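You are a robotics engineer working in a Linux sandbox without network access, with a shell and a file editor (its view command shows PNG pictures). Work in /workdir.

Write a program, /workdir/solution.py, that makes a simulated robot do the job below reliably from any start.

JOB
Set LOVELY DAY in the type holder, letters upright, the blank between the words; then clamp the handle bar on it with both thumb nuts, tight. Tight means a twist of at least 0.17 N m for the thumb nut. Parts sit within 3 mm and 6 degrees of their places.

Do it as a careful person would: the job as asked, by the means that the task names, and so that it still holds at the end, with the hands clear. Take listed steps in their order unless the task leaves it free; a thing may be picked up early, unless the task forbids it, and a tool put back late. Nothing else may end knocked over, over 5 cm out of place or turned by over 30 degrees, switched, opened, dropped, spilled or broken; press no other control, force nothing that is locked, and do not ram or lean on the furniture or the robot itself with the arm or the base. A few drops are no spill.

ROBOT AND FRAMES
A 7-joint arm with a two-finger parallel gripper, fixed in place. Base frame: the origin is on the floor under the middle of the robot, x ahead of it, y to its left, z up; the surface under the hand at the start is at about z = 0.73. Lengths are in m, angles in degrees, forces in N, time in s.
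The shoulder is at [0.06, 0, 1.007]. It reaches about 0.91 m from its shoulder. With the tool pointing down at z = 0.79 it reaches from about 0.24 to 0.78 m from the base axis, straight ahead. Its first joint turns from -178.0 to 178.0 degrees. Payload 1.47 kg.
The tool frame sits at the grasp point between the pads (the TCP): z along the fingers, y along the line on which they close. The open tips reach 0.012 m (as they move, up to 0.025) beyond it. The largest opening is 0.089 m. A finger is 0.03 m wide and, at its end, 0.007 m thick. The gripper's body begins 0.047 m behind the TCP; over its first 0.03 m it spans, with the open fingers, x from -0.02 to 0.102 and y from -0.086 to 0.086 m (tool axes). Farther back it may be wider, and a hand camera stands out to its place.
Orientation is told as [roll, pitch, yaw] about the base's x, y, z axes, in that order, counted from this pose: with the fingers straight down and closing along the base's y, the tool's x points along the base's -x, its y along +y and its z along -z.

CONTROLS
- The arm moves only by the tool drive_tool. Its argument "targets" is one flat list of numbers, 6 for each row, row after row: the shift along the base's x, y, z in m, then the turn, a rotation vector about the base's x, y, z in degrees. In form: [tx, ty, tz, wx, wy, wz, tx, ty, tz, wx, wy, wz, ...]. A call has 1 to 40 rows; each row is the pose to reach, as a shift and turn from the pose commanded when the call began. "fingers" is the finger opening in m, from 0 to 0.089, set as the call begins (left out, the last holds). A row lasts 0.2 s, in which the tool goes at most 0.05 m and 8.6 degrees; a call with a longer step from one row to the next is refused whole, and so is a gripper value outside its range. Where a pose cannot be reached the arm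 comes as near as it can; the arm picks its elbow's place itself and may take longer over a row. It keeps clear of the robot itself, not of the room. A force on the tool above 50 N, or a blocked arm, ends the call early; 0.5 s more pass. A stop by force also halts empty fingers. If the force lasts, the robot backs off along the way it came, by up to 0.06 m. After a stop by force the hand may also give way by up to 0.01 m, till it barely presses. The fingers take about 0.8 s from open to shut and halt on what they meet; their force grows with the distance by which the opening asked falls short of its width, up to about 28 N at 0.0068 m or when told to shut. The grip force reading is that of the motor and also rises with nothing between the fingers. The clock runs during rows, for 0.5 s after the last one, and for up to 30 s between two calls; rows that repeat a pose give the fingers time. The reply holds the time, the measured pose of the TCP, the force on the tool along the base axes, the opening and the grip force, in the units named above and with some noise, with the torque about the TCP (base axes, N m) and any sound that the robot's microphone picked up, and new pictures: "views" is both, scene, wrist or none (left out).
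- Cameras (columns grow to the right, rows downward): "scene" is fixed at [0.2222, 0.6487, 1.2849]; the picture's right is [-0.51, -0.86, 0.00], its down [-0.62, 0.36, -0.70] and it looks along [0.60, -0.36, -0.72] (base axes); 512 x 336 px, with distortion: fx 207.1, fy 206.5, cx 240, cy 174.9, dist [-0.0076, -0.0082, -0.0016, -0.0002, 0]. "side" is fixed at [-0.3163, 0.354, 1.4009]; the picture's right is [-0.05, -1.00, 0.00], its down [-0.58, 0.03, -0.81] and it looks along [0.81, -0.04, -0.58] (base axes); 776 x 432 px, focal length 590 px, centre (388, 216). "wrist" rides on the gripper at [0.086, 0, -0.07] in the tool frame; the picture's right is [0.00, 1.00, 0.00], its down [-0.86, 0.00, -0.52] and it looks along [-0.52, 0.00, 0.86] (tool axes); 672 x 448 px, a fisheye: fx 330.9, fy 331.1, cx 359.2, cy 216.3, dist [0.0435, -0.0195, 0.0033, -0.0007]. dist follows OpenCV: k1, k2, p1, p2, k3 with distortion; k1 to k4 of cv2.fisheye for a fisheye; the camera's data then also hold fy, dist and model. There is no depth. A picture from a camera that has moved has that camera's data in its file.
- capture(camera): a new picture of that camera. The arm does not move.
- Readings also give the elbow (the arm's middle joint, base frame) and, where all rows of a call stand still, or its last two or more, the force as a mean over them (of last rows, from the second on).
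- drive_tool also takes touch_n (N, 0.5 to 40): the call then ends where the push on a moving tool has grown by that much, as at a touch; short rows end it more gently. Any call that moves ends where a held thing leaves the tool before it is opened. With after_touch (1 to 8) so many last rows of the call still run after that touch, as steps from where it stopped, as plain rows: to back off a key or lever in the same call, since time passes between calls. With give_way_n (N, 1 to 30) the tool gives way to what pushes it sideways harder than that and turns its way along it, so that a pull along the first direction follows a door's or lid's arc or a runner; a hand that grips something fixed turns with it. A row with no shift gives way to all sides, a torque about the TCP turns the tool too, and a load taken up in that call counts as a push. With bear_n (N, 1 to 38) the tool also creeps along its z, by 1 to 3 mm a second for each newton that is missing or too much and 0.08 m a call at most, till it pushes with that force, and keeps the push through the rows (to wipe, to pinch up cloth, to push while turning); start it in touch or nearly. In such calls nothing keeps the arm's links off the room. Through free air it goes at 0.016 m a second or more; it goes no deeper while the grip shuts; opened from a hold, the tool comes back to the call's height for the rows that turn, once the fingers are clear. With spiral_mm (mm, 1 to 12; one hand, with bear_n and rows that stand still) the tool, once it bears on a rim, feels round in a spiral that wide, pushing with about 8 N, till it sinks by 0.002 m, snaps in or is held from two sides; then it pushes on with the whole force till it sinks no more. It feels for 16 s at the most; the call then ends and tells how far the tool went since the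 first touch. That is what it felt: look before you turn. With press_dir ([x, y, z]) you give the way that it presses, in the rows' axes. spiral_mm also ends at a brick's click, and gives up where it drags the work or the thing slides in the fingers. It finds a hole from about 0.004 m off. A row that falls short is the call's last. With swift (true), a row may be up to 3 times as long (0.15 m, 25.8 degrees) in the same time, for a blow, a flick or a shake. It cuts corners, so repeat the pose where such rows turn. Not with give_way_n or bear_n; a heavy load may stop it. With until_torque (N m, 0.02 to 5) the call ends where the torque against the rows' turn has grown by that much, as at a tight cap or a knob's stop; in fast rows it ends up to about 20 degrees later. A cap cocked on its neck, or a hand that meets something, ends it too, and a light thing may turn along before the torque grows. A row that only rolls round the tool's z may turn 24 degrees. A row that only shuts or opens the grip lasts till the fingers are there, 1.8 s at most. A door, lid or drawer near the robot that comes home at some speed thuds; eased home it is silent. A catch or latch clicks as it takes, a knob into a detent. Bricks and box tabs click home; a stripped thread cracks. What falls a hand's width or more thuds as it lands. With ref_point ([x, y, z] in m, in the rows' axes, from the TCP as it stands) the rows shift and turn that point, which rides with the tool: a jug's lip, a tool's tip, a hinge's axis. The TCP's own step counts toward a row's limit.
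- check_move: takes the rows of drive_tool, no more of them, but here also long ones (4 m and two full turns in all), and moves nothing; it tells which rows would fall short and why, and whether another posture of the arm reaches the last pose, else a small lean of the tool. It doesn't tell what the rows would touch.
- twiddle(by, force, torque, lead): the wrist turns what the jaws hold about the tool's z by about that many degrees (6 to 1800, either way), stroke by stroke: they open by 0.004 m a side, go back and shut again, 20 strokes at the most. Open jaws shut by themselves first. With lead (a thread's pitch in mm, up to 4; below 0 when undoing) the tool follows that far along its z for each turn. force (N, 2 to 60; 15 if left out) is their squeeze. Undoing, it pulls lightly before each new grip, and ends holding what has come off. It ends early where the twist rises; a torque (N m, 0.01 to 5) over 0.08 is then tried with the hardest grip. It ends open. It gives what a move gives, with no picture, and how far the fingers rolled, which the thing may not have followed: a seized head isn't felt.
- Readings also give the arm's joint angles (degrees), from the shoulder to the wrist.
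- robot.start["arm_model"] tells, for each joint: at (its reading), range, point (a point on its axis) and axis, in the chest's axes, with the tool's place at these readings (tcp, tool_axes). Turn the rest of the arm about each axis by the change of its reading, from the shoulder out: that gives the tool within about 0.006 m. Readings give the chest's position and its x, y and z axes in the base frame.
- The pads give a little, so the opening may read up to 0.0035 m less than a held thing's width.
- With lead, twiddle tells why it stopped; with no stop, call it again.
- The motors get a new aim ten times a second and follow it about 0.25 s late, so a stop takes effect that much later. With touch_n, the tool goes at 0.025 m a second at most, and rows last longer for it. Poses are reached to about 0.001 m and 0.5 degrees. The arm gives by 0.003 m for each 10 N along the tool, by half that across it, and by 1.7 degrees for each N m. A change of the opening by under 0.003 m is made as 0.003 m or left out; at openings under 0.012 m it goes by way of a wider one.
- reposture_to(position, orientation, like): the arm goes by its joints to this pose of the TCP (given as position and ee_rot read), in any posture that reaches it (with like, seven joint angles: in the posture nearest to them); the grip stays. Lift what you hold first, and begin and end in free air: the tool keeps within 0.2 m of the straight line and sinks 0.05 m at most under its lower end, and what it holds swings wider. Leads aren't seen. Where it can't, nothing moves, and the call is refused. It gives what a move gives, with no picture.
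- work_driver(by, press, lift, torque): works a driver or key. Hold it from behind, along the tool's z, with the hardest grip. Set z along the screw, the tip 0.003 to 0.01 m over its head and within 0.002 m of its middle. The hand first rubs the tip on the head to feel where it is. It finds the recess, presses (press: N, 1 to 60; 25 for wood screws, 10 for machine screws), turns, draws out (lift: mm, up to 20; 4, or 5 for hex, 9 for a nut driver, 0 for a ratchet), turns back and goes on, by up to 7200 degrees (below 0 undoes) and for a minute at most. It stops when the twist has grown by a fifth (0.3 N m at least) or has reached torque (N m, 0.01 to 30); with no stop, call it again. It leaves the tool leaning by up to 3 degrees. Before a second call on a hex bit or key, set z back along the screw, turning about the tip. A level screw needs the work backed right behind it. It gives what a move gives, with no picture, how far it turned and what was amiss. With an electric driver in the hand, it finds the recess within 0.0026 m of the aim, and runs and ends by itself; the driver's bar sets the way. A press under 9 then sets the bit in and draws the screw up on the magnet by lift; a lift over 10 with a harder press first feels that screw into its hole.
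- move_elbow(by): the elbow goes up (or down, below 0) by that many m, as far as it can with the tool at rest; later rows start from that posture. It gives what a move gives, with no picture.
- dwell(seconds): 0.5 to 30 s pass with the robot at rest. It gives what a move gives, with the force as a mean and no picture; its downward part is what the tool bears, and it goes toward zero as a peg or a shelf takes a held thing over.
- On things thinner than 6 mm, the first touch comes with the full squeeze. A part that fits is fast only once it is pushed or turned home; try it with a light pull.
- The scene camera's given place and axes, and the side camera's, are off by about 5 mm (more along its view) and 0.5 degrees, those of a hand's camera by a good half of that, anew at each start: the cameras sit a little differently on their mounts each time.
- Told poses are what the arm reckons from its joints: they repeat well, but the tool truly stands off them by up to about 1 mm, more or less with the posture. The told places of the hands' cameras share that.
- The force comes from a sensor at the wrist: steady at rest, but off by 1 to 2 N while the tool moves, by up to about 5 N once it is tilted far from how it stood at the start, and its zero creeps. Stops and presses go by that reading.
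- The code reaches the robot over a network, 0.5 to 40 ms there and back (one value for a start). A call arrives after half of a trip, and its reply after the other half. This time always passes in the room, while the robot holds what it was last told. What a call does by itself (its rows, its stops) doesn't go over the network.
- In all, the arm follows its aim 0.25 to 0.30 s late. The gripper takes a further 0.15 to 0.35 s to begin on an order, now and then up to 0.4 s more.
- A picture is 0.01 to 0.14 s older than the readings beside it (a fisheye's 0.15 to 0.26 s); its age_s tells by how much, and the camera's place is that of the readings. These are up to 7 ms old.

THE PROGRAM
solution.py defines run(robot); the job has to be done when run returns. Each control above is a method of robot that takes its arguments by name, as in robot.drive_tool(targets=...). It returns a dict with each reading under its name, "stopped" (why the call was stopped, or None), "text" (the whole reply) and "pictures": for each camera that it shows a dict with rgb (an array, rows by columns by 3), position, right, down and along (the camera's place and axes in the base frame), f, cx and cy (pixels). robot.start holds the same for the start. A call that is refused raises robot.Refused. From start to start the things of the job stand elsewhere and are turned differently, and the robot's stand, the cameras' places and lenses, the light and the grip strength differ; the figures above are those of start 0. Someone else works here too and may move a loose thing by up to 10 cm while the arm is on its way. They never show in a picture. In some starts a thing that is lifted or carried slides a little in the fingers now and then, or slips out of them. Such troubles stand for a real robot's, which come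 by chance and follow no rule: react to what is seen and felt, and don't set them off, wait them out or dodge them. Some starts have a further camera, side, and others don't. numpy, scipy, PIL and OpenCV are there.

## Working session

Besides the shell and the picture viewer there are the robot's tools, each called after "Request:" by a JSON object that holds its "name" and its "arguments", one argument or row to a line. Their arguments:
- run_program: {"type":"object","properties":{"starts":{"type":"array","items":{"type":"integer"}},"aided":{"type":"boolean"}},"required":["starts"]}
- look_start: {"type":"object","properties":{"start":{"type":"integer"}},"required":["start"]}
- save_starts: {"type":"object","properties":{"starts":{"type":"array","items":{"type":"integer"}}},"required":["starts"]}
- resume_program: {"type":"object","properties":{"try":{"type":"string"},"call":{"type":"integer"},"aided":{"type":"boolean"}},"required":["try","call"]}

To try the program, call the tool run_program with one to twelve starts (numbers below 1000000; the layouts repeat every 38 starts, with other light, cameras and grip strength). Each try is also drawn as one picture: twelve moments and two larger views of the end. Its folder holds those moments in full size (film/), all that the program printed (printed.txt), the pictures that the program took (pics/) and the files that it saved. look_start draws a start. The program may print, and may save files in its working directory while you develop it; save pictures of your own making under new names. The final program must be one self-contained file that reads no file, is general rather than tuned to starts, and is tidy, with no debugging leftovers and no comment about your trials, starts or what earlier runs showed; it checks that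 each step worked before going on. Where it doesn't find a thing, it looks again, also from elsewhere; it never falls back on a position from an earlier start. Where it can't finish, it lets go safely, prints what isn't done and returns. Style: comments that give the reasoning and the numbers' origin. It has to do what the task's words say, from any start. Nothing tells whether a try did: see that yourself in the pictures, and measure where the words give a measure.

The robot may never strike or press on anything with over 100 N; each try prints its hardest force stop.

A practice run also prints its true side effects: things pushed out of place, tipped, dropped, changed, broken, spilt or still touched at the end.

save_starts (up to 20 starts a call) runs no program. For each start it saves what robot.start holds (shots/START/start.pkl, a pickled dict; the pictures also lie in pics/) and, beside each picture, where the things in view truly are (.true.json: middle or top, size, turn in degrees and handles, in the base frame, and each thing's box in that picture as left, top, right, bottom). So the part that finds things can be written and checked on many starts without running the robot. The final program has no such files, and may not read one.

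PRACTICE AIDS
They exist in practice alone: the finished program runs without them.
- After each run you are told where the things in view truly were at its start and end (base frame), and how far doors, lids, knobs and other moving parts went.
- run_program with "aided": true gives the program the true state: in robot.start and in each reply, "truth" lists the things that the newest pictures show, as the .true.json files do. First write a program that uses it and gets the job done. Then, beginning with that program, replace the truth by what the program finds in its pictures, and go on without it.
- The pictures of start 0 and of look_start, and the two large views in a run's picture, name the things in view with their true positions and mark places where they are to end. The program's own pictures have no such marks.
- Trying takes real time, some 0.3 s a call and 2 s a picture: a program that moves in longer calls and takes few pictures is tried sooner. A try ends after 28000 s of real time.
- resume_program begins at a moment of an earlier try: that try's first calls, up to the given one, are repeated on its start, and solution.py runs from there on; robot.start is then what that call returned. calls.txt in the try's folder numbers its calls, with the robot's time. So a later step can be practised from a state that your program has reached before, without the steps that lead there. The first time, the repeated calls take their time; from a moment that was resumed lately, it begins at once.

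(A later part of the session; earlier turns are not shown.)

Request:
{"name": "run_program", "arguments": {
  "starts": [115,116,117,118,119,120,121,122,123,124,125,126],
  "aided": true
}}

```text
start 115: the program ran to its end; ended at 757 s after 462 calls; force stops 0; side effects: none; picture: runs/039_start115/film.png
truly, at the start (base frame, m): type holder middle [0.562, 0.221, 0.756], turned -45.0 degrees; letter block middle [0.613, 0.321, 0.747], turned -59.0 degrees; letter block middle [0.347, 0.208, 0.747], turned 132.0 degrees; letter block middle [0.685, 0.094, 0.747], turned 80.0 degrees; blank block middle [0.266, 0.415, 0.745], turned 35.0 degrees; letter block middle [0.519, 0.183, 0.747], turned 141.0 degrees; letter block middle [0.366, 0.258, 0.747], turned 161.0 degrees; letter block middle [0.56, 0.111, 0.747], turned -180.0 degrees; letter block middle [0.554, 0.348, 0.747], turned 139.0 degrees; letter block middle [0.513, 0.491, 0.747], turned -179.0 degrees; letter block middle [0.538, 0.06, 0.747], turned -81.0 degrees; handle bar middle [0.74, 0.215, 0.757], turned 141.0 degrees; thumb nut middle [0.853, 0.058, 0.738], turned -133.0 degrees; thumb nut middle [0.602, -0.009, 0.738], turned 162.0 degrees
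truly, at the end (base frame, m): type holder middle [0.561, 0.22, 0.756], turned -46.0 degrees; letter block middle [0.61, 0.17, 0.748], turned -45.0 degrees; letter block middle [0.568, 0.213, 0.748], turned -46.0 degrees; letter block middle [0.54, 0.241, 0.748], turned -46.0 degrees; blank block middle [0.582, 0.199, 0.749], turned -46.0 degrees; letter block middle [0.554, 0.227, 0.748], turned -45.0 degrees; letter block middle [0.596, 0.185, 0.748], turned -45.0 degrees; letter block middle [0.512, 0.27, 0.748], turned -46.0 degrees; letter block middle [0.624, 0.156, 0.748], turned -46.0 degrees; letter block middle [0.526, 0.255, 0.748], turned -45.0 degrees; letter block middle [0.498, 0.284, 0.748], turned -45.0 degrees; handle bar middle [0.561, 0.221, 0.792], turned -46.0 degrees; thumb nut middle [0.644, 0.136, 0.781], turned -105.0 degrees; thumb nut middle [0.479, 0.304, 0.781], turned 168.0 degrees; type rest middle [0.408, 0.391, 0.739], turned -45.0 degrees; nut block middle [0.744, 0.055, 0.741], turned -45.0 degrees
Done: the type is set and clamped.

start 116: the program ran to its end; ended at 1104 s after 474 calls; force stops 0; side effects: none; picture: runs/039_start116/film.png
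truly, at the start (base frame, m): type holder middle [0.553, 0.246, 0.756], turned -45.0 degrees; letter block middle [0.39, 0.275, 0.747], turned 58.0 degrees; letter block middle [0.326, 0.277, 0.747], turned -40.0 degrees; letter block middle [0.273, 0.492, 0.747], turned -27.0 degrees; blank block middle [0.447, 0.181, 0.745], turned 69.0 degrees; letter block middle [0.276, 0.286, 0.747], turned -55.0 degrees; letter block middle [0.576, 0.304, 0.747], turned 153.0 degrees; letter block middle [0.422, 0.22, 0.747], turned 25.0 degrees; letter block middle [0.456, 0.251, 0.747], turned -34.0 degrees; letter block middle [0.239, 0.335, 0.747], turned 103.0 degrees; letter block middle [0.446, 0.568, 0.747], turned -161.0 degrees; handle bar middle [0.634, 0.376, 0.757], turned -22.0 degrees; thumb nut middle [0.547, 0.126, 0.738], turned 136.0 degrees; thumb nut middle [0.824, 0.106, 0.738], turned -174.0 degrees; type rest middle [0.373, 0.426, 0.739], turned -45.0 degrees
truly, at the end (base frame, m): type holder middle [0.553, 0.246, 0.756], turned -45.0 degrees; letter block middle [0.603, 0.196, 0.748], turned -45.0 degrees; letter block middle [0.56, 0.239, 0.748], turned -45.0 degrees; letter block middle [0.532, 0.266, 0.748], turned -45.0 degrees; blank block middle [0.574, 0.224, 0.749], turned -45.0 degrees; letter block middle [0.489, 0.31, 0.748], turned -45.0 degrees; letter block middle [0.589, 0.21, 0.748], turned -45.0 degrees; letter block middle [0.504, 0.295, 0.748], turned -45.0 degrees; letter block middle [0.617, 0.182, 0.748], turned -45.0 degrees; letter block middle [0.518, 0.281, 0.748], turned -45.0 degrees; letter block middle [0.546, 0.253, 0.748], turned -45.0 degrees; handle bar middle [0.554, 0.245, 0.798], turned 135.0 degrees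; thumb nut middle [0.547, 0.126, 0.738], turned 136.0 degrees; thumb nut middle [0.824, 0.106, 0.738], turned -174.0 degrees; tall trunk card middle [-0.124, 0.678, 0.843], turned -45.0 degrees; short trunk card middle [-0.174, 0.629, 0.823], turned -45.0 degrees
truly, parts that move: light switch rocker turns from -7 (shut) to 7 (open) degrees: 7 at the start, 7 to 7 on the way, 7 at the end
Looking again: no way was found to move the handle bar.
Looking again: the handle bar has not settled in its place.
Looking again: not all the parts are in sight.
Looking again: not all the parts are in sight.
Looking again: not all the parts are in sight.
Looking again: not all the parts are in sight.
Not done: laying the handle bar on it, starting the thumb nuts, tightening them.

start 117: the program ran to its end; ended at 802 s after 509 calls; force stops 0; side effects: none; picture: runs/039_start117/film.png
truly, at the start (base frame, m): type holder middle [0.418, -0.138, 0.756], turned 129.0 degrees; letter block middle [0.298, 0.15, 0.747], turned 90.0 degrees; letter block middle [0.537, 0.019, 0.747], turned 3.0 degrees; letter block middle [0.347, 0.104, 0.747], turned -103.0 degrees; blank block middle [0.605, 0.212, 0.745], turned -35.0 degrees; letter block middle [0.569, -0.018, 0.747], turned -103.0 degrees; letter block middle [0.612, 0.009, 0.747], turned -15.0 degrees; letter block middle [0.359, 0.054, 0.747], turned 116.0 degrees; letter block middle [0.402, 0.027, 0.747], turned -65.0 degrees; letter block middle [0.633, 0.289, 0.747], turned -16.0 degrees; letter block middle [0.534, 0.311, 0.747], turned -172.0 degrees; handle bar middle [0.624, -0.194, 0.757], turned -94.0 degrees; thumb nut middle [0.54, -0.29, 0.738], turned -38.0 degrees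; thumb nut middle [0.456, -0.43, 0.738], turned 159.0 degrees; type rest middle [0.465, 0.138, 0.739], turned -90.0 degrees; nut block middle [0.465, -0.337, 0.741], turned -90.0 degrees
truly, at the end (base frame, m): type holder middle [0.417, -0.138, 0.756], turned 129.0 degrees; letter block middle [0.46, -0.193, 0.748], turned -51.0 degrees; letter block middle [0.423, -0.147, 0.748], turned -51.0 degrees; letter block middle [0.398, -0.115, 0.748], turned -52.0 degrees; blank block middle [0.435, -0.162, 0.749], turned 129.0 degrees; letter block middle [0.36, -0.068, 0.748], turned -51.0 degrees; letter block middle [0.448, -0.177, 0.748], turned -51.0 degrees; letter block middle [0.373, -0.084, 0.748], turned -51.0 degrees; letter block middle [0.473, -0.208, 0.748], turned -52.0 degrees; letter block middle [0.385, -0.099, 0.748], turned -51.0 degrees; letter block middle [0.41, -0.13, 0.748], turned -51.0 degrees; handle bar middle [0.417, -0.138, 0.792], turned 128.0 degrees; thumb nut middle [0.49, -0.231, 0.781], turned -127.0 degrees; thumb nut middle [0.343, -0.046, 0.781], turned 18.0 degrees; type rest middle [0.465, 0.138, 0.739], turned -90.0 degrees; nut block middle [0.465, -0.337, 0.741], turned -90.0 degrees
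truly, parts that move: light switch rocker turns from -7 (shut) to 7 (open) degrees: 7 at the start, 7 to 7 on the way, 7 at the end
Done: the type is set and clamped.

start 118: the program ran to its end; ended at 848 s after 565 calls; force stops 0; side effects: none; picture: runs/039_start118/film.png
truly, at the start (base frame, m): type holder middle [0.384, 0.346, 0.756], turned 5.0 degrees; letter block middle [0.126, 0.396, 0.747], turned 89.0 degrees; letter block middle [0.121, 0.625, 0.747], turned -96.0 degrees; letter block middle [0.265, 0.442, 0.747], turned 27.0 degrees; blank block middle [0.174, 0.489, 0.745], turned -84.0 degrees; letter block middle [0.204, 0.449, 0.747], turned 100.0 degrees; letter block middle [0.216, 0.527, 0.747], turned 152.0 degrees; letter block middle [0.163, 0.302, 0.747], turned 53.0 degrees; letter block middle [-0.077, 0.588, 0.747], turned -176.0 degrees; letter block middle [0.206, 0.642, 0.747], turned 163.0 degrees; letter block middle [0.131, 0.466, 0.747], turned 169.0 degrees; handle bar middle [0.267, 0.575, 0.757], turned 177.0 degrees; thumb nut middle [0.317, 0.463, 0.738], turned -106.0 degrees; thumb nut middle [0.487, 0.542, 0.738], turned 69.0 degrees; nut block middle [0.438, 0.465, 0.741], turned 0.0 degrees
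truly, at the end (base frame, m): type holder middle [0.384, 0.346, 0.756], turned 4.0 degrees; letter block middle [0.453, 0.351, 0.748], turned 4.0 degrees; letter block middle [0.473, 0.352, 0.748], turned 4.0 degrees; letter block middle [0.354, 0.344, 0.748], turned 4.0 degrees; blank block middle [0.413, 0.348, 0.749], turned -176.0 degrees; letter block middle [0.373, 0.346, 0.748], turned 4.0 degrees; letter block middle [0.433, 0.349, 0.748], turned 4.0 degrees; letter block middle [0.314, 0.341, 0.748], turned 4.0 degrees; letter block middle [0.393, 0.346, 0.748], turned 4.0 degrees; letter block middle [0.334, 0.343, 0.748], turned 4.0 degrees; letter block middle [0.294, 0.339, 0.748], turned 3.0 degrees; handle bar middle [0.384, 0.347, 0.792], turned 4.0 degrees; thumb nut middle [0.501, 0.354, 0.781], turned -75.0 degrees; thumb nut middle [0.266, 0.338, 0.781], turned 122.0 degrees; nut block middle [0.438, 0.465, 0.741], turned 0.0 degrees; type rest middle [-0.037, 0.465, 0.739], turned 0.0 degrees
truly, parts that move: light switch rocker turns from -7 (shut) to 7 (open) degrees: 7 at the start, 7 to 7 on the way, 7 at the end
Done: the type is set and clamped.

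start 119: the program ran to its end; ended at 1062 s after 629 calls; force stops 0; side effects: none; picture: runs/039_start119/film.png
truly, at the start (base frame, m): type holder middle [0.555, 0.334, 0.756], turned -44.0 degrees; letter block middle [0.404, 0.293, 0.747], turned 63.0 degrees; letter block middle [0.549, 0.552, 0.747], turned -111.0 degrees; letter block middle [0.548, 0.434, 0.747], turned -79.0 degrees; blank block middle [0.224, 0.572, 0.745], turned -45.0 degrees; letter block middle [0.479, 0.634, 0.747], turned -63.0 degrees; letter block middle [0.501, 0.303, 0.747], turned 50.0 degrees; letter block middle [0.561, 0.234, 0.747], turned 91.0 degrees; letter block middle [0.242, 0.443, 0.747], turned 67.0 degrees; letter block middle [0.279, 0.555, 0.747], turned -48.0 degrees; letter block middle [0.458, 0.234, 0.747], turned 16.0 degrees; handle bar middle [0.654, 0.405, 0.757], turned -44.0 degrees; thumb nut middle [0.779, 0.1, 0.738], turned 129.0 degrees; thumb nut middle [0.723, 0.416, 0.738], turned -35.0 degrees; type rest middle [0.373, 0.497, 0.739], turned -45.0 degrees
truly, at the end (base frame, m): type holder middle [0.554, 0.333, 0.756], turned -44.0 degrees; letter block middle [0.604, 0.285, 0.748], turned -44.0 degrees; letter block middle [0.619, 0.271, 0.748], turned -44.0 degrees; letter block middle [0.532, 0.354, 0.748], turned -44.0 degrees; blank block middle [0.576, 0.312, 0.749], turned -44.0 degrees; letter block middle [0.547, 0.34, 0.748], turned -44.0 degrees; letter block middle [0.59, 0.299, 0.748], turned -44.0 degrees; letter block middle [0.504, 0.382, 0.748], turned -44.0 degrees; letter block middle [0.561, 0.326, 0.748], turned -44.0 degrees; letter block middle [0.518, 0.368, 0.748], turned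 -44.0 degrees; letter block middle [0.49, 0.396, 0.748], turned -44.0 degrees; handle bar middle [0.554, 0.334, 0.792], turned 136.0 degrees; thumb nut middle [0.47, 0.416, 0.781], turned 39.0 degrees; thumb nut middle [0.639, 0.251, 0.781], turned -75.0 degrees; type rest middle [0.373, 0.497, 0.739], turned -45.0 degrees; nut block middle [0.709, 0.161, 0.741], turned -45.0 degrees
Looking again: the arm finds no way through the air.
Looking again: the arm finds no way through the air.
Looking again: the thumb nut is not in the fingers.
Done: the type is set and clamped.

start 120: the program ran to its end; ended at 766 s after 466 calls; force stops 0; side effects: none; picture: runs/039_start120/film.png
truly, at the start (base frame, m): type holder middle [0.513, 0.209, 0.756], turned -46.0 degrees; letter block middle [0.156, 0.392, 0.747], turned -173.0 degrees; letter block middle [0.443, 0.182, 0.747], turned -106.0 degrees; letter block middle [0.475, 0.332, 0.747], turned -52.0 degrees; blank block middle [0.385, 0.341, 0.745], turned -149.0 degrees; letter block middle [0.226, 0.255, 0.747], turned -140.0 degrees; letter block middle [0.624, 0.187, 0.747], turned -158.0 degrees; letter block middle [0.464, 0.05, 0.747], turned 48.0 degrees; letter block middle [0.35, 0.214, 0.747], turned 161.0 degrees; letter block middle [0.5, 0.447, 0.747], turned 164.0 degrees; letter block middle [0.096, 0.398, 0.747], turned -95.0 degrees; handle bar middle [0.544, 0.334, 0.757], turned -42.0 degrees; thumb nut middle [0.614, 0.376, 0.738], turned 157.0 degrees; thumb nut middle [0.513, 0.092, 0.738], turned 122.0 degrees; type rest middle [0.302, 0.426, 0.739], turned -45.0 degrees; nut block middle [0.638, 0.09, 0.741], turned -45.0 degrees
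truly, at the end (base frame, m): type holder middle [0.512, 0.208, 0.756], turned -47.0 degrees; letter block middle [0.56, 0.157, 0.748], turned -47.0 degrees; letter block middle [0.518, 0.201, 0.748], turned -47.0 degrees; letter block middle [0.491, 0.23, 0.748], turned -47.0 degrees; blank block middle [0.532, 0.186, 0.749], turned -47.0 degrees; letter block middle [0.45, 0.273, 0.748], turned -47.0 degrees; letter block middle [0.546, 0.172, 0.748], turned -47.0 degrees; letter block middle [0.464, 0.259, 0.748], turned -47.0 degrees; letter block middle [0.573, 0.142, 0.748], turned -47.0 degrees; letter block middle [0.477, 0.245, 0.748], turned -47.0 degrees; letter block middle [0.505, 0.216, 0.748], turned -47.0 degrees; handle bar middle [0.512, 0.208, 0.792], turned 133.0 degrees; thumb nut middle [0.592, 0.122, 0.781], turned 120.0 degrees; thumb nut middle [0.431, 0.294, 0.781], turned 17.0 degrees; type rest middle [0.302, 0.426, 0.739], turned -45.0 degrees; nut block middle [0.638, 0.09, 0.741], turned -45.0 degrees
truly, parts that move: light switch rocker turns from -7 (shut) to 7 (open) degrees: 7 at the start, 7 to 7 on the way, 7 at the end
Done: the type is set and clamped.

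start 121: the program ran to its end; ended at 657 s after 298 calls; force stops 0; side effects: none; picture: runs/039_start121/film.png
truly, at the start (base frame, m): type holder middle [0.386, -0.116, 0.756], turned -42.0 degrees; letter block middle [0.297, 0.206, 0.74], turned 89.0 degrees; letter block middle [0.366, 0.032, 0.747], turned -78.0 degrees; letter block middle [0.34, 0.299, 0.747], turned -158.0 degrees; blank block middle [0.322, 0.043, 0.745], turned -116.0 degrees; letter block middle [0.314, 0.14, 0.747], turned -78.0 degrees; letter block middle [0.35, 0.202, 0.738], turned 159.0 degrees; letter block middle [0.644, 0.199, 0.747], turned 120.0 degrees; letter block middle [0.64, 0.123, 0.747], turned -135.0 degrees; letter block middle [0.585, 0.046, 0.747], turned -171.0 degrees; letter block middle [0.388, 0.329, 0.747], turned 160.0 degrees; handle bar middle [0.63, -0.165, 0.757], turned 95.0 degrees; thumb nut middle [0.373, -0.392, 0.738], turned 166.0 degrees; thumb nut middle [0.344, -0.262, 0.738], turned -102.0 degrees; nut block middle [0.465, -0.337, 0.741], turned -90.0 degrees
truly, at the end (base frame, m): type holder middle [0.386, -0.116, 0.756], turned -42.0 degrees; letter block middle [0.297, 0.206, 0.74], turned 89.0 degrees; letter block middle [0.366, 0.032, 0.747], turned -78.0 degrees; letter block middle [0.34, 0.299, 0.747], turned -158.0 degrees; blank block middle [0.322, 0.043, 0.745], turned -116.0 degrees; letter block middle [0.314, 0.14, 0.747], turned -78.0 degrees; letter block middle [0.35, 0.202, 0.738], turned -20.0 degrees; letter block middle [0.644, 0.199, 0.747], turned 120.0 degrees; letter block middle [0.64, 0.123, 0.747], turned -135.0 degrees; letter block middle [0.585, 0.046, 0.747],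 turned -171.0 degrees; letter block middle [0.388, 0.329, 0.747], turned 160.0 degrees; handle bar middle [0.63, -0.165, 0.757], turned 95.0 degrees; thumb nut middle [0.373, -0.392, 0.738], turned 166.0 degrees; thumb nut middle [0.344, -0.262, 0.738], turned -102.0 degrees; type rest middle [0.465, 0.138, 0.739], turned -90.0 degrees
Looking again: the arm finds no way through the air.
Looking again: the arm finds no way through the air.
Looking again: the arm finds no way through the air.
Looking again: the arm finds no way through the air.
Looking again: the arm finds no way through the air.
Looking again: the arm finds no way through the air.
Not done: setting the type, laying the handle bar on it, starting the thumb nuts, tightening them.

start 122: the program ran to its end; ended at 778 s after 471 calls; force stops 0; side effects: none; picture: runs/039_start122/film.png
truly, at the start (base frame, m): type holder middle [0.238, 0.374, 0.756], turned 133.0 degrees; letter block middle [0.516, 0.22, 0.747], turned -178.0 degrees; letter block middle [0.329, 0.672, 0.747], turned -158.0 degrees; letter block middle [0.447, 0.142, 0.747], turned -156.0 degrees; blank block middle [0.212, 0.576, 0.745], turned -1.0 degrees; letter block middle [0.416, 0.363, 0.747], turned 87.0 degrees; letter block middle [0.17, 0.555, 0.747], turned 49.0 degrees; letter block middle [0.442, 0.309, 0.747], turned -118.0 degrees; letter block middle [0.42, 0.187, 0.747], turned 81.0 degrees; letter block middle [0.437, 0.459, 0.747], turned 178.0 degrees; letter block middle [0.552, 0.507, 0.747], turned -110.0 degrees; handle bar middle [0.593, 0.391, 0.757], turned -42.0 degrees; thumb nut middle [0.537, 0.069, 0.738], turned 9.0 degrees; thumb nut middle [0.61, 0.455,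 0.738], turned -106.0 degrees; type rest middle [0.302, 0.497, 0.739], turned -45.0 degrees
truly, at the end (base frame, m): type holder middle [0.238, 0.372, 0.756], turned 132.0 degrees; letter block middle [0.285, 0.32, 0.748], turned -47.0 degrees; letter block middle [0.299, 0.305, 0.748], turned -48.0 degrees; letter block middle [0.217, 0.393, 0.748], turned -48.0 degrees; blank block middle [0.258, 0.349, 0.749], turned -48.0 degrees; letter block middle [0.177, 0.438, 0.748], turned -48.0 degrees; letter block middle [0.271, 0.335, 0.748], turned -47.0 degrees; letter block middle [0.19, 0.423, 0.748], turned -48.0 degrees; letter block middle [0.244, 0.364, 0.748], turned -47.0 degrees; letter block middle [0.204, 0.408, 0.748], turned -48.0 degrees; letter block middle [0.231, 0.379, 0.748], turned -48.0 degrees; handle bar middle [0.239, 0.372, 0.792], turned -48.0 degrees; thumb nut middle [0.158, 0.459, 0.781], turned 17.0 degrees; thumb nut middle [0.317, 0.285, 0.781], turned 143.0 degrees; type rest middle [0.302, 0.497, 0.739], turned -45.0 degrees
Done: the type is set and clamped.

start 123: the program ran to its end; ended at 754 s after 477 calls; force stops 0; side effects: none; picture: runs/039_start123/film.png
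truly, at the start (base frame, m): type holder middle [0.374, 0.36, 0.756], turned 45.0 degrees; letter block middle [0.421, 0.576, 0.747], turned 25.0 degrees; letter block middle [0.254, 0.32, 0.747], turned 166.0 degrees; letter block middle [0.533, 0.52, 0.747], turned -4.0 degrees; blank block middle [0.191, 0.408, 0.745], turned -92.0 degrees; letter block middle [0.512, 0.453, 0.747], turned 176.0 degrees; letter block middle [0.501, 0.299, 0.747], turned -42.0 degrees; letter block middle [0.393, 0.617, 0.747], turned -41.0 degrees; letter block middle [0.132, 0.572, 0.747], turned 118.0 degrees; letter block middle [0.555, 0.294, 0.747], turned 177.0 degrees; letter block middle [0.28, 0.361, 0.747], turned 162.0 degrees; handle bar middle [0.655, 0.309, 0.757], turned -41.0 degrees; thumb nut middle [0.532, 0.127, 0.75], turned -70.0 degrees; thumb nut middle [0.559, 0.228, 0.738], turned -71.0 degrees; type rest middle [0.267, 0.532, 0.739], turned -45.0 degrees; nut block middle [0.58, 0.157, 0.741], turned -40.0 degrees
truly, at the end (base frame, m): type holder middle [0.373, 0.36, 0.756], turned 44.0 degrees; letter block middle [0.324, 0.311, 0.748], turned -136.0 degrees; letter block middle [0.366, 0.353, 0.748], turned -135.0 degrees; letter block middle [0.395, 0.38, 0.748], turned -136.0 degrees; blank block middle [0.352, 0.338, 0.749], turned -135.0 degrees; letter block middle [0.381, 0.366, 0.748], turned -135.0 degrees; letter block middle [0.338, 0.325, 0.748], turned -136.0 degrees; letter block middle [0.423, 0.409, 0.748], turned -136.0 degrees; letter block middle [0.309, 0.297, 0.748], turned -135.0 degrees; letter block middle [0.409, 0.394, 0.748], turned -136.0 degrees; letter block middle [0.437, 0.423, 0.748], turned -136.0 degrees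; handle bar middle [0.373, 0.359, 0.792], turned -136.0 degrees; thumb nut middle [0.289, 0.277, 0.781], turned -98.0 degrees; thumb nut middle [0.458, 0.442, 0.781], turned 17.0 degrees; type rest middle [0.267, 0.532, 0.739], turned -45.0 degrees; nut block middle [0.58, 0.157, 0.741], turned -40.0 degrees
Done: the type is set and clamped.

start 124: the program ran to its end; ended at 1205 s after 681 calls; force stops 0; side effects: none; picture: runs/039_start124/film.png
truly, at the start (base frame, m): type holder middle [0.487, 0.305, 0.756], turned -94.0 degrees; letter block middle [0.212, 0.622, 0.747], turned -135.0 degrees; letter block middle [0.282, 0.4, 0.747], turned 122.0 degrees; letter block middle [0.178, 0.463, 0.747], turned -74.0 degrees; blank block middle [0.424, 0.647, 0.745], turned -61.0 degrees; letter block middle [0.242, 0.415, 0.747], turned 160.0 degrees; letter block middle [0.229, 0.583, 0.747], turned -106.0 degrees; letter block middle [0.289, 0.353, 0.747], turned 147.0 degrees; letter block middle [0.642, 0.483, 0.747], turned -25.0 degrees; letter block middle [0.471, 0.62, 0.747], turned 88.0 degrees; letter block middle [0.582, 0.496, 0.747], turned -131.0 degrees; handle bar middle [0.673, 0.351, 0.757], turned 134.0 degrees; thumb nut middle [0.582, 0.129, 0.738], turned -1.0 degrees; thumb nut middle [0.676, 0.214, 0.742], turned -164.0 degrees; type rest middle [0.338, 0.532, 0.739], turned -45.0 degrees
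truly, at the end (base frame, m): type holder middle [0.485, 0.304, 0.756], turned -95.0 degrees; letter block middle [0.479, 0.234, 0.748], turned -94.0 degrees; letter block middle [0.484, 0.294, 0.748], turned -94.0 degrees; letter block middle [0.487, 0.333, 0.748], turned -95.0 degrees; blank block middle [0.482, 0.274, 0.749], turned -95.0 degrees; letter block middle [0.492, 0.394, 0.748], turned -94.0 degrees; letter block middle [0.48, 0.254, 0.748], turned -94.0 degrees; letter block middle [0.49, 0.373, 0.748], turned -95.0 degrees; letter block middle [0.477, 0.214, 0.748], turned -94.0 degrees; letter block middle [0.489, 0.353, 0.748], turned -95.0 degrees; letter block middle [0.485, 0.313, 0.748], turned -95.0 degrees; handle bar middle [0.486, 0.304, 0.792], turned -95.0 degrees; thumb nut middle [0.495, 0.421, 0.781], turned 77.0 degrees; thumb nut middle [0.475, 0.186, 0.781], turned 0.0 degrees; type rest middle [0.338, 0.532, 0.739], turned -45.0 degrees; nut block middle [0.688, 0.174, 0.741], turned -77.0 degrees
Looking again: the letter block is not in the fingers.
Looking again: the held thing left the tool.
Looking again: the handle bar is not in the fingers.
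Looking again: the thumb nut is not in the fingers.
Done: the type is set and clamped.

start 125: the program ran to its end; ended at 1054 s after 648 calls; force stops 0; side effects: none; picture: runs/039_start125/film.png
truly, at the start (base frame, m): type holder middle [0.469, 0.233, 0.756], turned -49.0 degrees; letter block middle [0.437, 0.365, 0.747], turned 85.0 degrees; letter block middle [0.165, 0.337, 0.747], turned -22.0 degrees; letter block middle [0.491, 0.298, 0.747], turned 126.0 degrees; blank block middle [0.288, 0.265, 0.745], turned 152.0 degrees; letter block middle [0.376, 0.549, 0.747], turned -89.0 degrees; letter block middle [0.404, 0.177, 0.747], turned 171.0 degrees; letter block middle [0.337, 0.272, 0.747], turned 137.0 degrees; letter block middle [0.418, 0.526, 0.747], turned 40.0 degrees; letter block middle [0.467, 0.516, 0.747], turned 37.0 degrees; letter block middle [0.532, 0.28, 0.747], turned 40.0 degrees; handle bar middle [0.576, 0.374, 0.757], turned -24.0 degrees; thumb nut middle [0.561, 0.0, 0.738], turned 146.0 degrees; thumb nut middle [0.67, 0.063, 0.738], turned 130.0 degrees; type rest middle [0.302, 0.426, 0.739], turned -45.0 degrees
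truly, at the end (base frame, m): type holder middle [0.468, 0.233, 0.756], turned -49.0 degrees; letter block middle [0.514, 0.18, 0.748], turned -50.0 degrees; letter block middle [0.475, 0.225, 0.748], turned -50.0 degrees; letter block middle [0.449, 0.256, 0.748], turned -50.0 degrees; blank block middle [0.488, 0.21, 0.749], turned 131.0 degrees; letter block middle [0.462, 0.241, 0.748], turned -49.0 degrees; letter block middle [0.501, 0.195, 0.748], turned -50.0 degrees; letter block middle [0.423, 0.286, 0.748], turned -50.0 degrees; letter block middle [0.527, 0.165, 0.748], turned -49.0 degrees; letter block middle [0.436, 0.271, 0.748], turned -50.0 degrees; letter block middle [0.41, 0.301, 0.748], turned -50.0 degrees; handle bar middle [0.469, 0.234, 0.792], turned 131.0 degrees; thumb nut middle [0.392, 0.322, 0.781], turned -81.0 degrees; thumb nut middle [0.545, 0.143, 0.781], turned 60.0 degrees; type rest middle [0.302, 0.426, 0.739], turned -45.0 degrees; nut block middle [0.699, 0.117, 0.741], turned -69.0 degrees
Looking again: the handle bar has not settled in its place.
Looking again: the thumb nut does not go over the stud.
Done: the type is set and clamped.

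start 126: the program ran to its end; ended at 769 s after 485 calls; force stops 0; side effects: none; picture: runs/039_start126/film.png
truly, at the start (base frame, m): type holder middle [0.473, 0.344, 0.756], turned 132.0 degrees; letter block middle [0.561, 0.401, 0.747], turned 138.0 degrees; letter block middle [0.493, 0.212, 0.747], turned 63.0 degrees; letter block middle [0.208, 0.571, 0.747], turned 33.0 degrees; blank block middle [0.436, 0.535, 0.745], turned 166.0 degrees; letter block middle [0.629, 0.389, 0.747], turned -62.0 degrees; letter block middle [0.526, 0.451, 0.747], turned -132.0 degrees; letter block middle [0.344, 0.632, 0.747], turned -118.0 degrees; letter block middle [0.14, 0.472, 0.747], turned 75.0 degrees; letter block middle [0.373, 0.287, 0.747], turned 43.0 degrees; letter block middle [0.607, 0.43, 0.747], turned 29.0 degrees; handle bar middle [0.742, 0.218, 0.757], turned 141.0 degrees; thumb nut middle [0.447, 0.151, 0.738], turned 35.0 degrees; thumb nut middle [0.597, 0.083, 0.738], turned 31.0 degrees; nut block middle [0.638, 0.161, 0.741], turned -45.0 degrees; type rest middle [0.302, 0.497, 0.739], turned -45.0 degrees
truly, at the end (base frame, m): type holder middle [0.473, 0.343, 0.756], turned 132.0 degrees; letter block middle [0.52, 0.291, 0.748], turned -48.0 degrees; letter block middle [0.533, 0.276, 0.748], turned -49.0 degrees; letter block middle [0.453, 0.366, 0.748], turned -48.0 degrees; blank block middle [0.493, 0.321, 0.749], turned -48.0 degrees; letter block middle [0.466, 0.351, 0.748], turned -49.0 degrees; letter block middle [0.506, 0.306, 0.748], turned -48.0 degrees; letter block middle [0.427, 0.395, 0.748], turned -48.0 degrees; letter block middle [0.48, 0.336, 0.748], turned -48.0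 degrees; letter block middle [0.439, 0.381, 0.748], turned -48.0 degrees; letter block middle [0.413, 0.41, 0.748], turned -48.0 degrees; handle bar middle [0.474, 0.344, 0.792], turned -48.0 degrees; thumb nut middle [0.552, 0.255, 0.781], turned -22.0 degrees; thumb nut middle [0.394, 0.431, 0.781], turned 55.0 degrees; type rest middle [0.302, 0.497, 0.739], turned -45.0 degrees; nut block middle [0.638, 0.161, 0.741], turned -45.0 degrees
Done: the type is set and clamped.
```

```bash
cd /workdir; sed -n '/PICK bar/,$p' runs/039_start116/trace.txt | cut -c1-190 | head -50; grep -n "LET GO\|SURVEY" runs/039_start116/trace.txt | cut -c1-150; echo; cut -c1-260 runs/039_start121/trace.txt | head -20
```

```text
  437 PICK bar [633.5 375.9 730.0] tilt 12 grip [ 9.5  0.0 58.7] w 18
  447    refit bar m 0.43 d [ 0.7 -0.7  0.0] r [0.0 0.0 0.1] ERR [ 0.2 -0.8  0.3] yaw -0 tilt 0/0
  449    lower short 0.2 xy [-0.4  0.2] tilt 12 [-0.5 -0.3 -0.1] 
  459    held bar ERR [-0.5  0.4 -0.5] yaw -0 tilt 0/0 toolx [ 0.7 -0.7 -0.2]
  459    refit holder m 0.43 d [0.5 0.9 0.0] r [0.0 0.0 0.0] ERR [0.7 0.1 0.0] yaw -0 tilt 0/0
  460    lower short 0.2 xy [0.2 0.3] tilt 12 [-0.2 -0.2 -2.0] 
  463    lower short 6.6 xy [0.1 0.5] tilt 12 [-0.1 -0.4 -0.4] stopped in row 11: the force on the tool
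  467    refit bar m 0.42 d [-2.3  2.0  0.0] r [0.0 0.0 0.0] ERR [-2.5  3.1 -5.7] yaw -0 tilt 0/0
  467 LET GO 0.0334 None | the handle bar has not settled in its place
  516 SURVEY 15 holder rest block bar D A O ? ? ? ? ? L nut nut
  590 SURVEY 30 holder rest block bar ? O ? ? D ? L A ? nut nut
  590 LET GO 0.0889 None | not all the parts are in sight
  672 SURVEY 15 holder rest block bar D ? A O ? ? ? ? L nut nut
  746 SURVEY 30 holder rest block bar ? ? D ? ? ? L ? A nut nut
  746 LET GO 0.0889 None | not all the parts are in sight
  831 SURVEY 15 holder rest block bar A D ? ? ? ? ? ? L nut nut
  914 SURVEY 30 holder rest block bar ? ? ? ? D ? A ? ? nut nut
  914 LET GO 0.0889 None | not all the parts are in sight
  994 SURVEY 15 holder rest block bar D O A L ? ? ? ? ? nut nut
 1071 SURVEY 30 holder rest block bar ? D ? ? ? ? A ? ? nut nut
 1071 LET GO 0.0889 None | not all the parts are in sight
1:   54 SURVEY 15 holder rest block bar L Y V D E O Y A L nut nut _
93:  350 LET GO 0.0889 None | no way was found to move the handle bar
94:  395 SURVEY 15 holder rest block bar L V Y L Y O E D A _ nut nut
114:  467 LET GO 0.0334 None | the handle bar has not settled in its place
115:  516 SURVEY 15 holder rest block bar D A O ? ? ? ? ? L nut nut
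116:  590 SURVEY 30 holder rest block bar ? O ? ? D ? L A ? nut nut
117:  590 LET GO 0.0889 None | not all the parts are in sight
118:  672 SURVEY 15 holder rest block bar D ? A O ? ? ? ? L nut nut
119:  746 SURVEY 30 holder rest block bar ? ? D ? ? ? L ? A nut nut
120:  746 LET GO 0.0889 None | not all the parts are in sight
121:  831 SURVEY 15 holder rest block bar A D ? ? ? ? ? ? L nut nut
122:  914 SURVEY 30 holder rest block bar ? ? ? ? D ? A ? ? nut nut
123:  914 LET GO 0.0889 None | not all the parts are in sight
124:  994 SURVEY 15 holder rest block bar D O A L ? ? ? ? ? nut nut
125: 1071 SURVEY 30 holder rest block bar ? D ? ? ? ? A ? ? nut nut
126: 1071 LET GO 0.0889 None | not all the parts are in sight

   55 SURVEY 15 holder rest block bar L Y Y L O V E nut nut ?~ _ ?~
   55 PICK ? [350.4 201.8 738.4] tilt 36 grip [ 1.7  0.0 30.3] w 20
   92    refit ? m 0.65 d [-1.2  0.2  0.0] r [-0.0  0.0  0.7] ERR [-0.7 -0.0  0.4] yaw 0 tilt 90/90
   95    lower short -0.1 xy [-0.4 -0.2] tilt 36 [ 0.5 -0.1  0.0] 
   98 PARK [474.0 426.0 746.8]
   99    REFUSED [ 51.1 -26.5   3.7 157.6 -46.4  49.0 -73.3] [ 62.6  30.5  -2.9 136.3  35.6 -42.1  -8.0] it found no way there; nothing moved
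  102    REFUSED [  20.8  -14.8   -0.9  144.1   -0.3   50.6 -139.1] [ 62.6  30.5  -2.9 136.3  35.6 -42.1  -8.0] it found no way there; nothing moved
  103    REFUSED [  21.1  -21.3   -1.0  132.6   -0.5   68.6 -139.0] [ 62.6  30.5  -2.9 136.3  35.6 -42.1  -8.0] it found no way there; nothing moved
  103    NOWAY [  21.1  -21.3   -1.0  132.6   -0.5   68.6 -139.0] ((np.float64(62.601871096943185), np.float64(30.49406880307146), np.float64(-2.9076636095045503), np.float64(136.27629173140238), np.float64(35.64171552326504), np.float64(-42.14103328793931), n
  103 LET GO 0.02 None | the arm finds no way through the air
  162 SURVEY 15 holder rest block bar O L L V Y E Y nut nut ?~ _ ?~
  162 PICK ? [349.6 201.6 737.7] tilt 36 grip [ 1.7 -0.0 30.3] w 20
  196    refit ? m 0.65 d [-0.5  0.4  0.0] r [0.0 0.0 0.3] ERR [-0.9 -0.0 -0.3] yaw 1 tilt 90/90
  199    lower short 0.1 xy [ 0.1 -0.5] tilt 36 [0.3 0.0 0.1] 
  202 PARK [474.0 426.0 746.8]
  204    REFUSED [ 51.3 -27.0   3.4 158.0 -46.6  48.7 -73.8] [ 63.1  30.4  -3.6 136.4  35.2 -41.6  -7.5] it found no way there; nothing moved
  206    REFUSED [  20.1  -14.8   -0.1  144.1   -0.3   50.8 -139.4] [ 63.1  30.4  -3.6 136.4  35.2 -41.6  -7.5] it found no way there; nothing moved
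  207    REFUSED [  20.5  -21.3   -0.4  132.7   -0.4   68.6 -139.4] [ 63.1  30.4  -3.6 136.4  35.2 -41.6  -7.5] it found no way there; nothing moved
  207    NOWAY [  20.5  -21.3   -0.4  132.7   -0.4   68.6 -139.4] ((np.float64(63.07522809033219), np.float64(30.37635825232425), np.float64(-3.57748877842557), np.float64(136.37799118213715), np.float64(35.206805279529675), np.float64(-41.60220201235953), np.
  207 LET GO 0.02 None | the arm finds no way through the air
```

```bash
cd /workdir && for s in 119 124 125; do echo == $s; grep -B7 "LET GO" runs/039_start$s/trace.txt | cut -c1-230; done; grep -h "SOUND\|REFUSED\|SHORT" runs/039_*/trace.txt | cut -c1-250 | head -30
```

```text
== 119
  159 PICK L [478.9 634.2 746.7] tilt 12 grip [-3.9 -0.0 32.5] w 16
  164    refit L m 0.98 d [ 0.3 -0.1  0.0] r [ 0.0  0.0 -0.1] ERR [ 0.2  0.1 -0.3] yaw -0 tilt 0/0
  167    lower short -0.4 xy [-0.3 -0.0] tilt 12 [ 0.7  0.5 -0.4] 
  170    REFUSED [  57.6   55.6    2.4   56.0   -9.7   58.7 -143.8] [ 45.3  23.0 -11.9 111.6  12.5  34.6 158.5] it found no way there; nothing moved
  172    REFUSED [  57.5   54.1    2.8   53.8   -9.8   62.2 -144.3] [ 45.3  23.0 -11.9 111.6  12.5  34.6 158.5] it found no way there; nothing moved
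  173    REFUSED [  57.6   53.8    3.4   46.1   -9.7   70.1 -145.2] [ 45.3  23.0 -11.9 111.6  12.5  34.6 158.5] it found no way there; nothing moved
  173    NOWAY [  57.6   53.8    3.4   46.1   -9.7   70.1 -145.2] ((np.float64(45.31258261656591), np.float64(23.01805786004175), np.float64(-11.916744746054487), np.float64(111.62182295158522), np.float64(12.528129065313506), np.
  173 LET GO 0.0159 None | the arm finds no way through the air
--
  231 PICK L [479.1 634.6 746.7] tilt 12 grip [-3.9 -0.0 32.5] w 16
  269    refit L m 0.98 d [-0.0 -0.4  0.0] r [0.0 0.0 0.2] ERR [ 0.1  0.2 -0.3] yaw 0 tilt 0/0
  271    lower short -0.2 xy [0.1 0.0] tilt 12 [ 0.3  0.4 -0.2] 
  275    REFUSED [  57.6   55.5    2.5   56.2  -10.0   58.3 -144.2] [ 45.3  23.0 -11.8 111.7  12.4  34.4 158.5] it found no way there; nothing moved
  276    REFUSED [  57.4   54.2    3.0   53.4   -9.9   62.4 -144.7] [ 45.3  23.0 -11.8 111.7  12.4  34.4 158.5] it found no way there; nothing moved
  278    REFUSED [  57.5   53.9    3.5   46.1   -9.9   70.0 -145.6] [ 45.3  23.0 -11.8 111.7  12.4  34.4 158.5] it found no way there; nothing moved
  278    NOWAY [  57.5   53.9    3.5   46.1   -9.9   70.0 -145.6] ((np.float64(45.26752383105224), np.float64(22.984145399710403), np.float64(-11.843573300090215), np.float64(111.71501656380227), np.float64(12.417103706426348), np
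  278 LET GO 0.0159 None | the arm finds no way through the air
--
  563    lower short 22.2 xy [-0.7  0.8] tilt 0 [ 0.6  0.5 -0.4] stopped in row 5: the force on the tool 
  564    lower short -0.3 xy [-0.3  0.6] tilt 0 [ 0.5  0.4 -1.5] 
  568    lower short 5.5 xy [-0.3  0.1] tilt 0 [ 0.9  0.6 -0.6] stopped in row 14: the force on the tool
  571    refit bar m 0.49 d [-0.8  1.3  0.0] r [0.0 0.0 0.0] ERR [-1.2  0.8  0.3] yaw -0 tilt 0/0
  571 PICK nut [778.7 100.8 738.5] tilt 12 grip [-9.9  0.0 22.3] w 24
  578    refit nut m 0.68 d [ 0.6 -0.1  0.0] r [0.0 0.0 0.0] ERR [0.3 0.7 0.5] yaw 0 tilt 0/0
  582    lower short -0.1 xy [0.2 0.1] tilt 12 [ 0.8  0.3 -0.1] 
  584 LET GO 0.0 None | the thumb nut is not in the fingers
== 124
  101    refit holder m 0.62 d [-0.2 -0.4  0.0] r [ 0.0  0.0 -0.2] ERR [-1.1 -0.0  0.0] yaw -1 tilt 0/0
  104    lower short 0.9 xy [-0.1  0.1] tilt 0 [-0.5 -0.6  2.4] 
  104    eased -0.1 up 0 xy [-0.1  0.1] [-0.5 -0.6  2.4] grip 27.4
  107    refit L m 0.98 d [-0.3  0.4  0.0] r [0.0 0.0 0.0] ERR [-1.3  0.1 -0.2] yaw -1 tilt 0/0
  107 PICK O [287.7 353.3 746.7] tilt 0 grip [ 6.0  0.0 30.8] w 20
  113    refit O m 0.99 d [ 0.3 -0.2  0.0] r [0.0 0.0 0.2] ERR [-1.0  0.1 -0.3] yaw 0 tilt 0/0
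  115    lower short -0.1 xy [-0.7  0.0] tilt 0 [0.0 0.3 0.0] 
  118 LET GO 0.0 stopped in row 5: the held thing left the tool; the commanded pose is now the measured one | the letter block is not in the fingers
--
  247    PRESS {} sank 0.0 [-3.4 -2.1  7.4] 
  248    eased 2.4 up 0 xy [0.4 0.2] [-2.7 -1.6  5.8] grip 27.8
  251    SHORT [-0.3 -0.1 -4.0] [0.0 0.1 0.1] {'views': 'wrist'} [ 41.2  28.5  -0.8 103.5   1.0  48.1 134.2] []
  251    refit O m 0.98 d [-0.2  0.2  0.0] r [0.0 0.0 0.0] ERR [-0.8  1.3 -0.2] yaw -1 tilt 0/0
  251 PICK V [470.2 621.0 746.7] tilt 12 grip [ 8.3  0.0 32.0] w 20
  258    refit V m 0.97 d [0.3 0.3 0.0] r [0.0 0.0 0.0] ERR [-0.5  1.3 -0.3] yaw 0 tilt 0/0
  260    lower short 0.7 xy [ 0.2 -0.0] tilt 12 [-0.1  0.4  0.1] 
  266 LET GO 0.0 the held thing left the tool; the commanded pose is now the measured one | the held thing left the tool
--
  549    refit _ m 0.74 d [-0.1  0.0  0.0] r [0.0 0.0 0.0] ERR [-1.4  0.6  0.5] yaw 0 tilt 0/0
  549    refit D m 0.98 d [-0.1  0.1  0.0] r [0.0 0.0 0.0] ERR [-1.1  0.7 -0.2] yaw -1 tilt 0/0
  549    refit A m 0.97 d [0.2 0.3 0.0] r [0.0 0.0 0.0] ERR [-0.4  1.0 -0.2] yaw -1 tilt 0/0
  549    refit Y m 0.98 d [ 0.2 -0.1  0.0] r [0.0 0.0 0.0] ERR [-1.0  0.7 -0.2] yaw -1 tilt 0/0
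  549 PICK bar [672.2 351.7 730.0] tilt 0 grip [ 0.0  0.0 59.7] w 18
  554    refit bar m 0.47 d [-0.8  0.4  0.0] r [ 0.0  0.0 -0.0] ERR [-1.6  1.2  0.3] yaw -0 tilt 0/0
  556    lower short -0.1 xy [0.1 0.7] tilt 0 [-0.4  0.1  0.2] 
  559 LET GO 0.0 stopped in row 5: the held thing left the tool; the commanded pose is now the measured one | the handle bar is not in the fingers
--
  686    refit holder m 0.53 d [-0.4  0.3  0.0] r [0.0 0.0 0.0] ERR [-0.8 -0.1  0.0] yaw -1 tilt 0/0
  689    lower short -0.1 xy [-0.1 -0.1] tilt 0 [-0.4 -0.2 -0.5] 
  690    lower short 0.6 xy [-0.5 -0.2] tilt 0 [-0.1 -0.2  0.1] stopped in row 5: the force on the tool 
  694    refit nut m 0.55 d [-0.8 -0.4  0.0] r [0.0 0.0 0.0] ERR [-1.3  0.1 -0.0] yaw 0 tilt 0/0
  694 PICK nut [675.2 215.5 741.9] tilt 54 grip [-2.7  0.0 26.9] w 24
  701    refit nut m 0.54 d [-0.5 -1.1  0.0] r [ 0.0 -0.0 -1.3] ERR [-1.3  0.4 -0.1] yaw 0 tilt 90/90
  706    lower short -0.1 xy [ 0.2 -0.3] tilt 54 [-1.5 -0.3  0.2] 
  708 LET GO 0.0 stopped in row 4: the held thing left the tool; the commanded pose is now the measured one | the thumb nut is not in the fingers
== 125
  366    lower short -0.6 xy [-0.4 -0.6] tilt 12 [-0.6 -0.2 -1.6] 
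  368    lower short 17.6 xy [-0.5  0.2] tilt 12 [-0.9  1.2 -1.5] stopped in row 5: the force on the tool 
  369    lower short 0.4 xy [-0.4 -0.9] tilt 12 [-0.3  0.2 -1.7] 
  371    lower short 18.3 xy [ 0.5 -0.4] tilt 12 [-0.5  0.0 -0.3] stopped in row 5: the force on the tool 
  372    lower short 0.0 xy [-0.1 -0.7] tilt 12 [ 0.0  0.0 -1.4] 
  375    lower short 6.0 xy [-0.0 -0.0] tilt 12 [-0.1  0.4 -1.5] stopped in row 11: the force on the tool
  378    refit bar m 0.44 d [-2.2  2.8  0.0] r [0.0 0.0 0.0] ERR [-1.7  2.6 -2.7] yaw -1 tilt 2/0
  378 LET GO 0.0337 None | the handle bar has not settled in its place
--
  569    lower short 4.3 xy [-0.3  0.4] tilt 0 [0.4 0.4 0.1] stopped in row 5: the force on the tool 
  571    lower short -0.1 xy [ 0.3 -0.2] tilt 0 [ 0.0  0.2 -0.4] 
  572    lower short 4.2 xy [ 0.0 -0.1] tilt 0 [0.0 0.1 0.6] stopped in row 5: the force on the tool 
  574    lower short 0.0 xy [0.3 0.0] tilt 0 [-0.1  0.2 -0.5] 
  575    lower short 3.9 xy [0.7 0.1] tilt 0 [-0.8  0.0  0.4] stopped in row 5: the force on the tool 
  577    lower short -0.1 xy [-0.5  0.4] tilt 0 [-0.1  0.5 -0.6] 
  578    lower short 4.2 xy [-0.6  0.3] tilt 0 [-0.3  0.6  0.9] stopped in row 5: the force on the tool 
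  579 LET GO 0.0231 None | the thumb nut does not go over the stud
  134    SHORT [ -0.1   0.0 -15.0] [ 0.1 -0.1  0.1] {'bear_n': 8, 'press_dir': [0, 0, -1]} [ -14.1   -2.8   -1.7  157.6    0.2   25.2 -144.8] []
  178    SHORT [ 0.2 -0.3 -7.7] [0.0 0.0 0.0] {'bear_n': 8, 'press_dir': [0, 0, -1]} [ -17.7    2.4   -1.7  151.0    0.4   26.4 -148.4] []
  222    SHORT [  0.0   0.2 -11.5] [ 0.1 -0.0 -0.0] {'bear_n': 8, 'press_dir': [0, 0, -1]} [ -8.8   7.5 -13.1 143.8   3.8  29.4  25.8] []
  248    SHORT [  0.2   0.2 -10.7] [ 0.3 -0.0 -0.1] {'bear_n': 8, 'press_dir': [0, 0, -1]} [-26.0  15.5  -0.3 128.9   7.6  46.8  18.7] []
  249    SHORT [ 0.0  0.0 -4.7] [0.0 0.0 0.0] {'bear_n': 8, 'press_dir': [0, 0, -1]} [-26.0  16.2  -0.3 128.9   7.7  46.2  18.5] []
  301    SHORT [  0.3   0.3 -15.1] [0.1 0.1 0.0] {'bear_n': 8, 'press_dir': [0, 0, -1]} [ -23.7   15.2   -2.2  133.0    1.2   31.6 -155.8] []
  255    SHORT [  0.3   0.3 -15.0] [-0.0  0.1 -0.0] {'bear_n': 8, 'press_dir': [0, 0, -1]} [  40.9   25.3    1.8  117.2   -1.2   37.9 -141.0] []
  259    SHORT [-1.2 -1.1 -4.1] [0.0 0.0 0.0] {} [  40.3   20.1    2.5  116.6   -1.3   43.7 -140.9] []
  170    REFUSED [  57.6   55.6    2.4   56.0   -9.7   58.7 -143.8] [ 45.3  23.0 -11.9 111.6  12.5  34.6 158.5] it found no way there; nothing moved
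  172    REFUSED [  57.5   54.1    2.8   53.8   -9.8   62.2 -144.3] [ 45.3  23.0 -11.9 111.6  12.5  34.6 158.5] it found no way there; nothing moved
  173    REFUSED [  57.6   53.8    3.4   46.1   -9.7   70.1 -145.2] [ 45.3  23.0 -11.9 111.6  12.5  34.6 158.5] it found no way there; nothing moved
  275    REFUSED [  57.6   55.5    2.5   56.2  -10.0   58.3 -144.2] [ 45.3  23.0 -11.8 111.7  12.4  34.4 158.5] it found no way there; nothing moved
  276    REFUSED [  57.4   54.2    3.0   53.4   -9.9   62.4 -144.7] [ 45.3  23.0 -11.8 111.7  12.4  34.4 158.5] it found no way there; nothing moved
  278    REFUSED [  57.5   53.9    3.5   46.1   -9.9   70.0 -145.6] [ 45.3  23.0 -11.8 111.7  12.4  34.4 158.5] it found no way there; nothing moved
  388    REFUSED [  58.2   55.5    0.8   55.7   -7.6   58.7 -145.9] [ 45.2  23.9 -11.8 109.9  12.7  35.7 158.5] it found no way there; nothing moved
  389    REFUSED [  58.0   54.4    1.2   53.1   -7.7   62.7 -146.3] [ 45.2  23.9 -11.8 109.9  12.7  35.7 158.5] it found no way there; nothing moved
  513    SHORT [  0.2  -0.3 -15.1] [-0.1 -0.1 -0.1] {'bear_n': 8, 'press_dir': [0, 0, -1]} [19.1 46.8  3.4 79.3  9.5 59.4 59.7] []
  192    SHORT [  0.1   0.0 -14.5] [0.0 0.1 0.0] {'bear_n': 8, 'press_dir': [0, 0, -1]} [  25.8   22.3   -0.4  122.0    0.5   36.0 -108.3] []
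  197    SHORT [-0.2  0.3 -5.6] [ 0.1 -0.1 -0.0] {} [  25.5   17.2    0.0  121.3    0.2   41.7 -108.1] []
  260    SHORT [  1.1   0.1 -15.2] [ 0.1  0.3 -0.0] {'bear_n': 8, 'press_dir': [0, 0, -1]} [  17.7   25.5    1.4  116.9   -1.2   37.7 -113.9] []
  264    SHORT [-1.0  0.0 -4.5] [-0.0 -0.3 -0.1] {} [  17.4   20.3    1.8  116.5   -1.3   43.0 -113.7] []
   99    REFUSED [ 51.1 -26.5   3.7 157.6 -46.4  49.0 -73.3] [ 62.6  30.5  -2.9 136.3  35.6 -42.1  -8.0] it found no way there; nothing moved
  102    REFUSED [  20.8  -14.8   -0.9  144.1   -0.3   50.6 -139.1] [ 62.6  30.5  -2.9 136.3  35.6 -42.1  -8.0] it found no way there; nothing moved
  103    REFUSED [  21.1  -21.3   -1.0  132.6   -0.5   68.6 -139.0] [ 62.6  30.5  -2.9 136.3  35.6 -42.1  -8.0] it found no way there; nothing moved
  204    REFUSED [ 51.3 -27.0   3.4 158.0 -46.6  48.7 -73.8] [ 63.1  30.4  -3.6 136.4  35.2 -41.6  -7.5] it found no way there; nothing moved
  206    REFUSED [  20.1  -14.8   -0.1  144.1   -0.3   50.8 -139.4] [ 63.1  30.4  -3.6 136.4  35.2 -41.6  -7.5] it found no way there; nothing moved
  207    REFUSED [  20.5  -21.3   -0.4  132.7   -0.4   68.6 -139.4] [ 63.1  30.4  -3.6 136.4  35.2 -41.6  -7.5] it found no way there; nothing moved
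  305    REFUSED [ 51.0 -27.0   3.7 158.0 -46.5  48.6 -74.4] [ 62.6  30.6  -3.1 136.3  35.2 -42.3  -7.5] it found no way there; nothing moved
  307    REFUSED [  19.8  -14.8    0.0  144.1    0.0   50.6 -140.3] [ 62.6  30.6  -3.1 136.3  35.2 -42.3  -7.5] it found no way there; nothing moved
  309    REFUSED [  20.2  -21.2   -0.2  132.5   -0.1   68.8 -140.2] [ 62.6  30.6  -3.1 136.3  35.2 -42.3  -7.5] it found no way there; nothing moved
```

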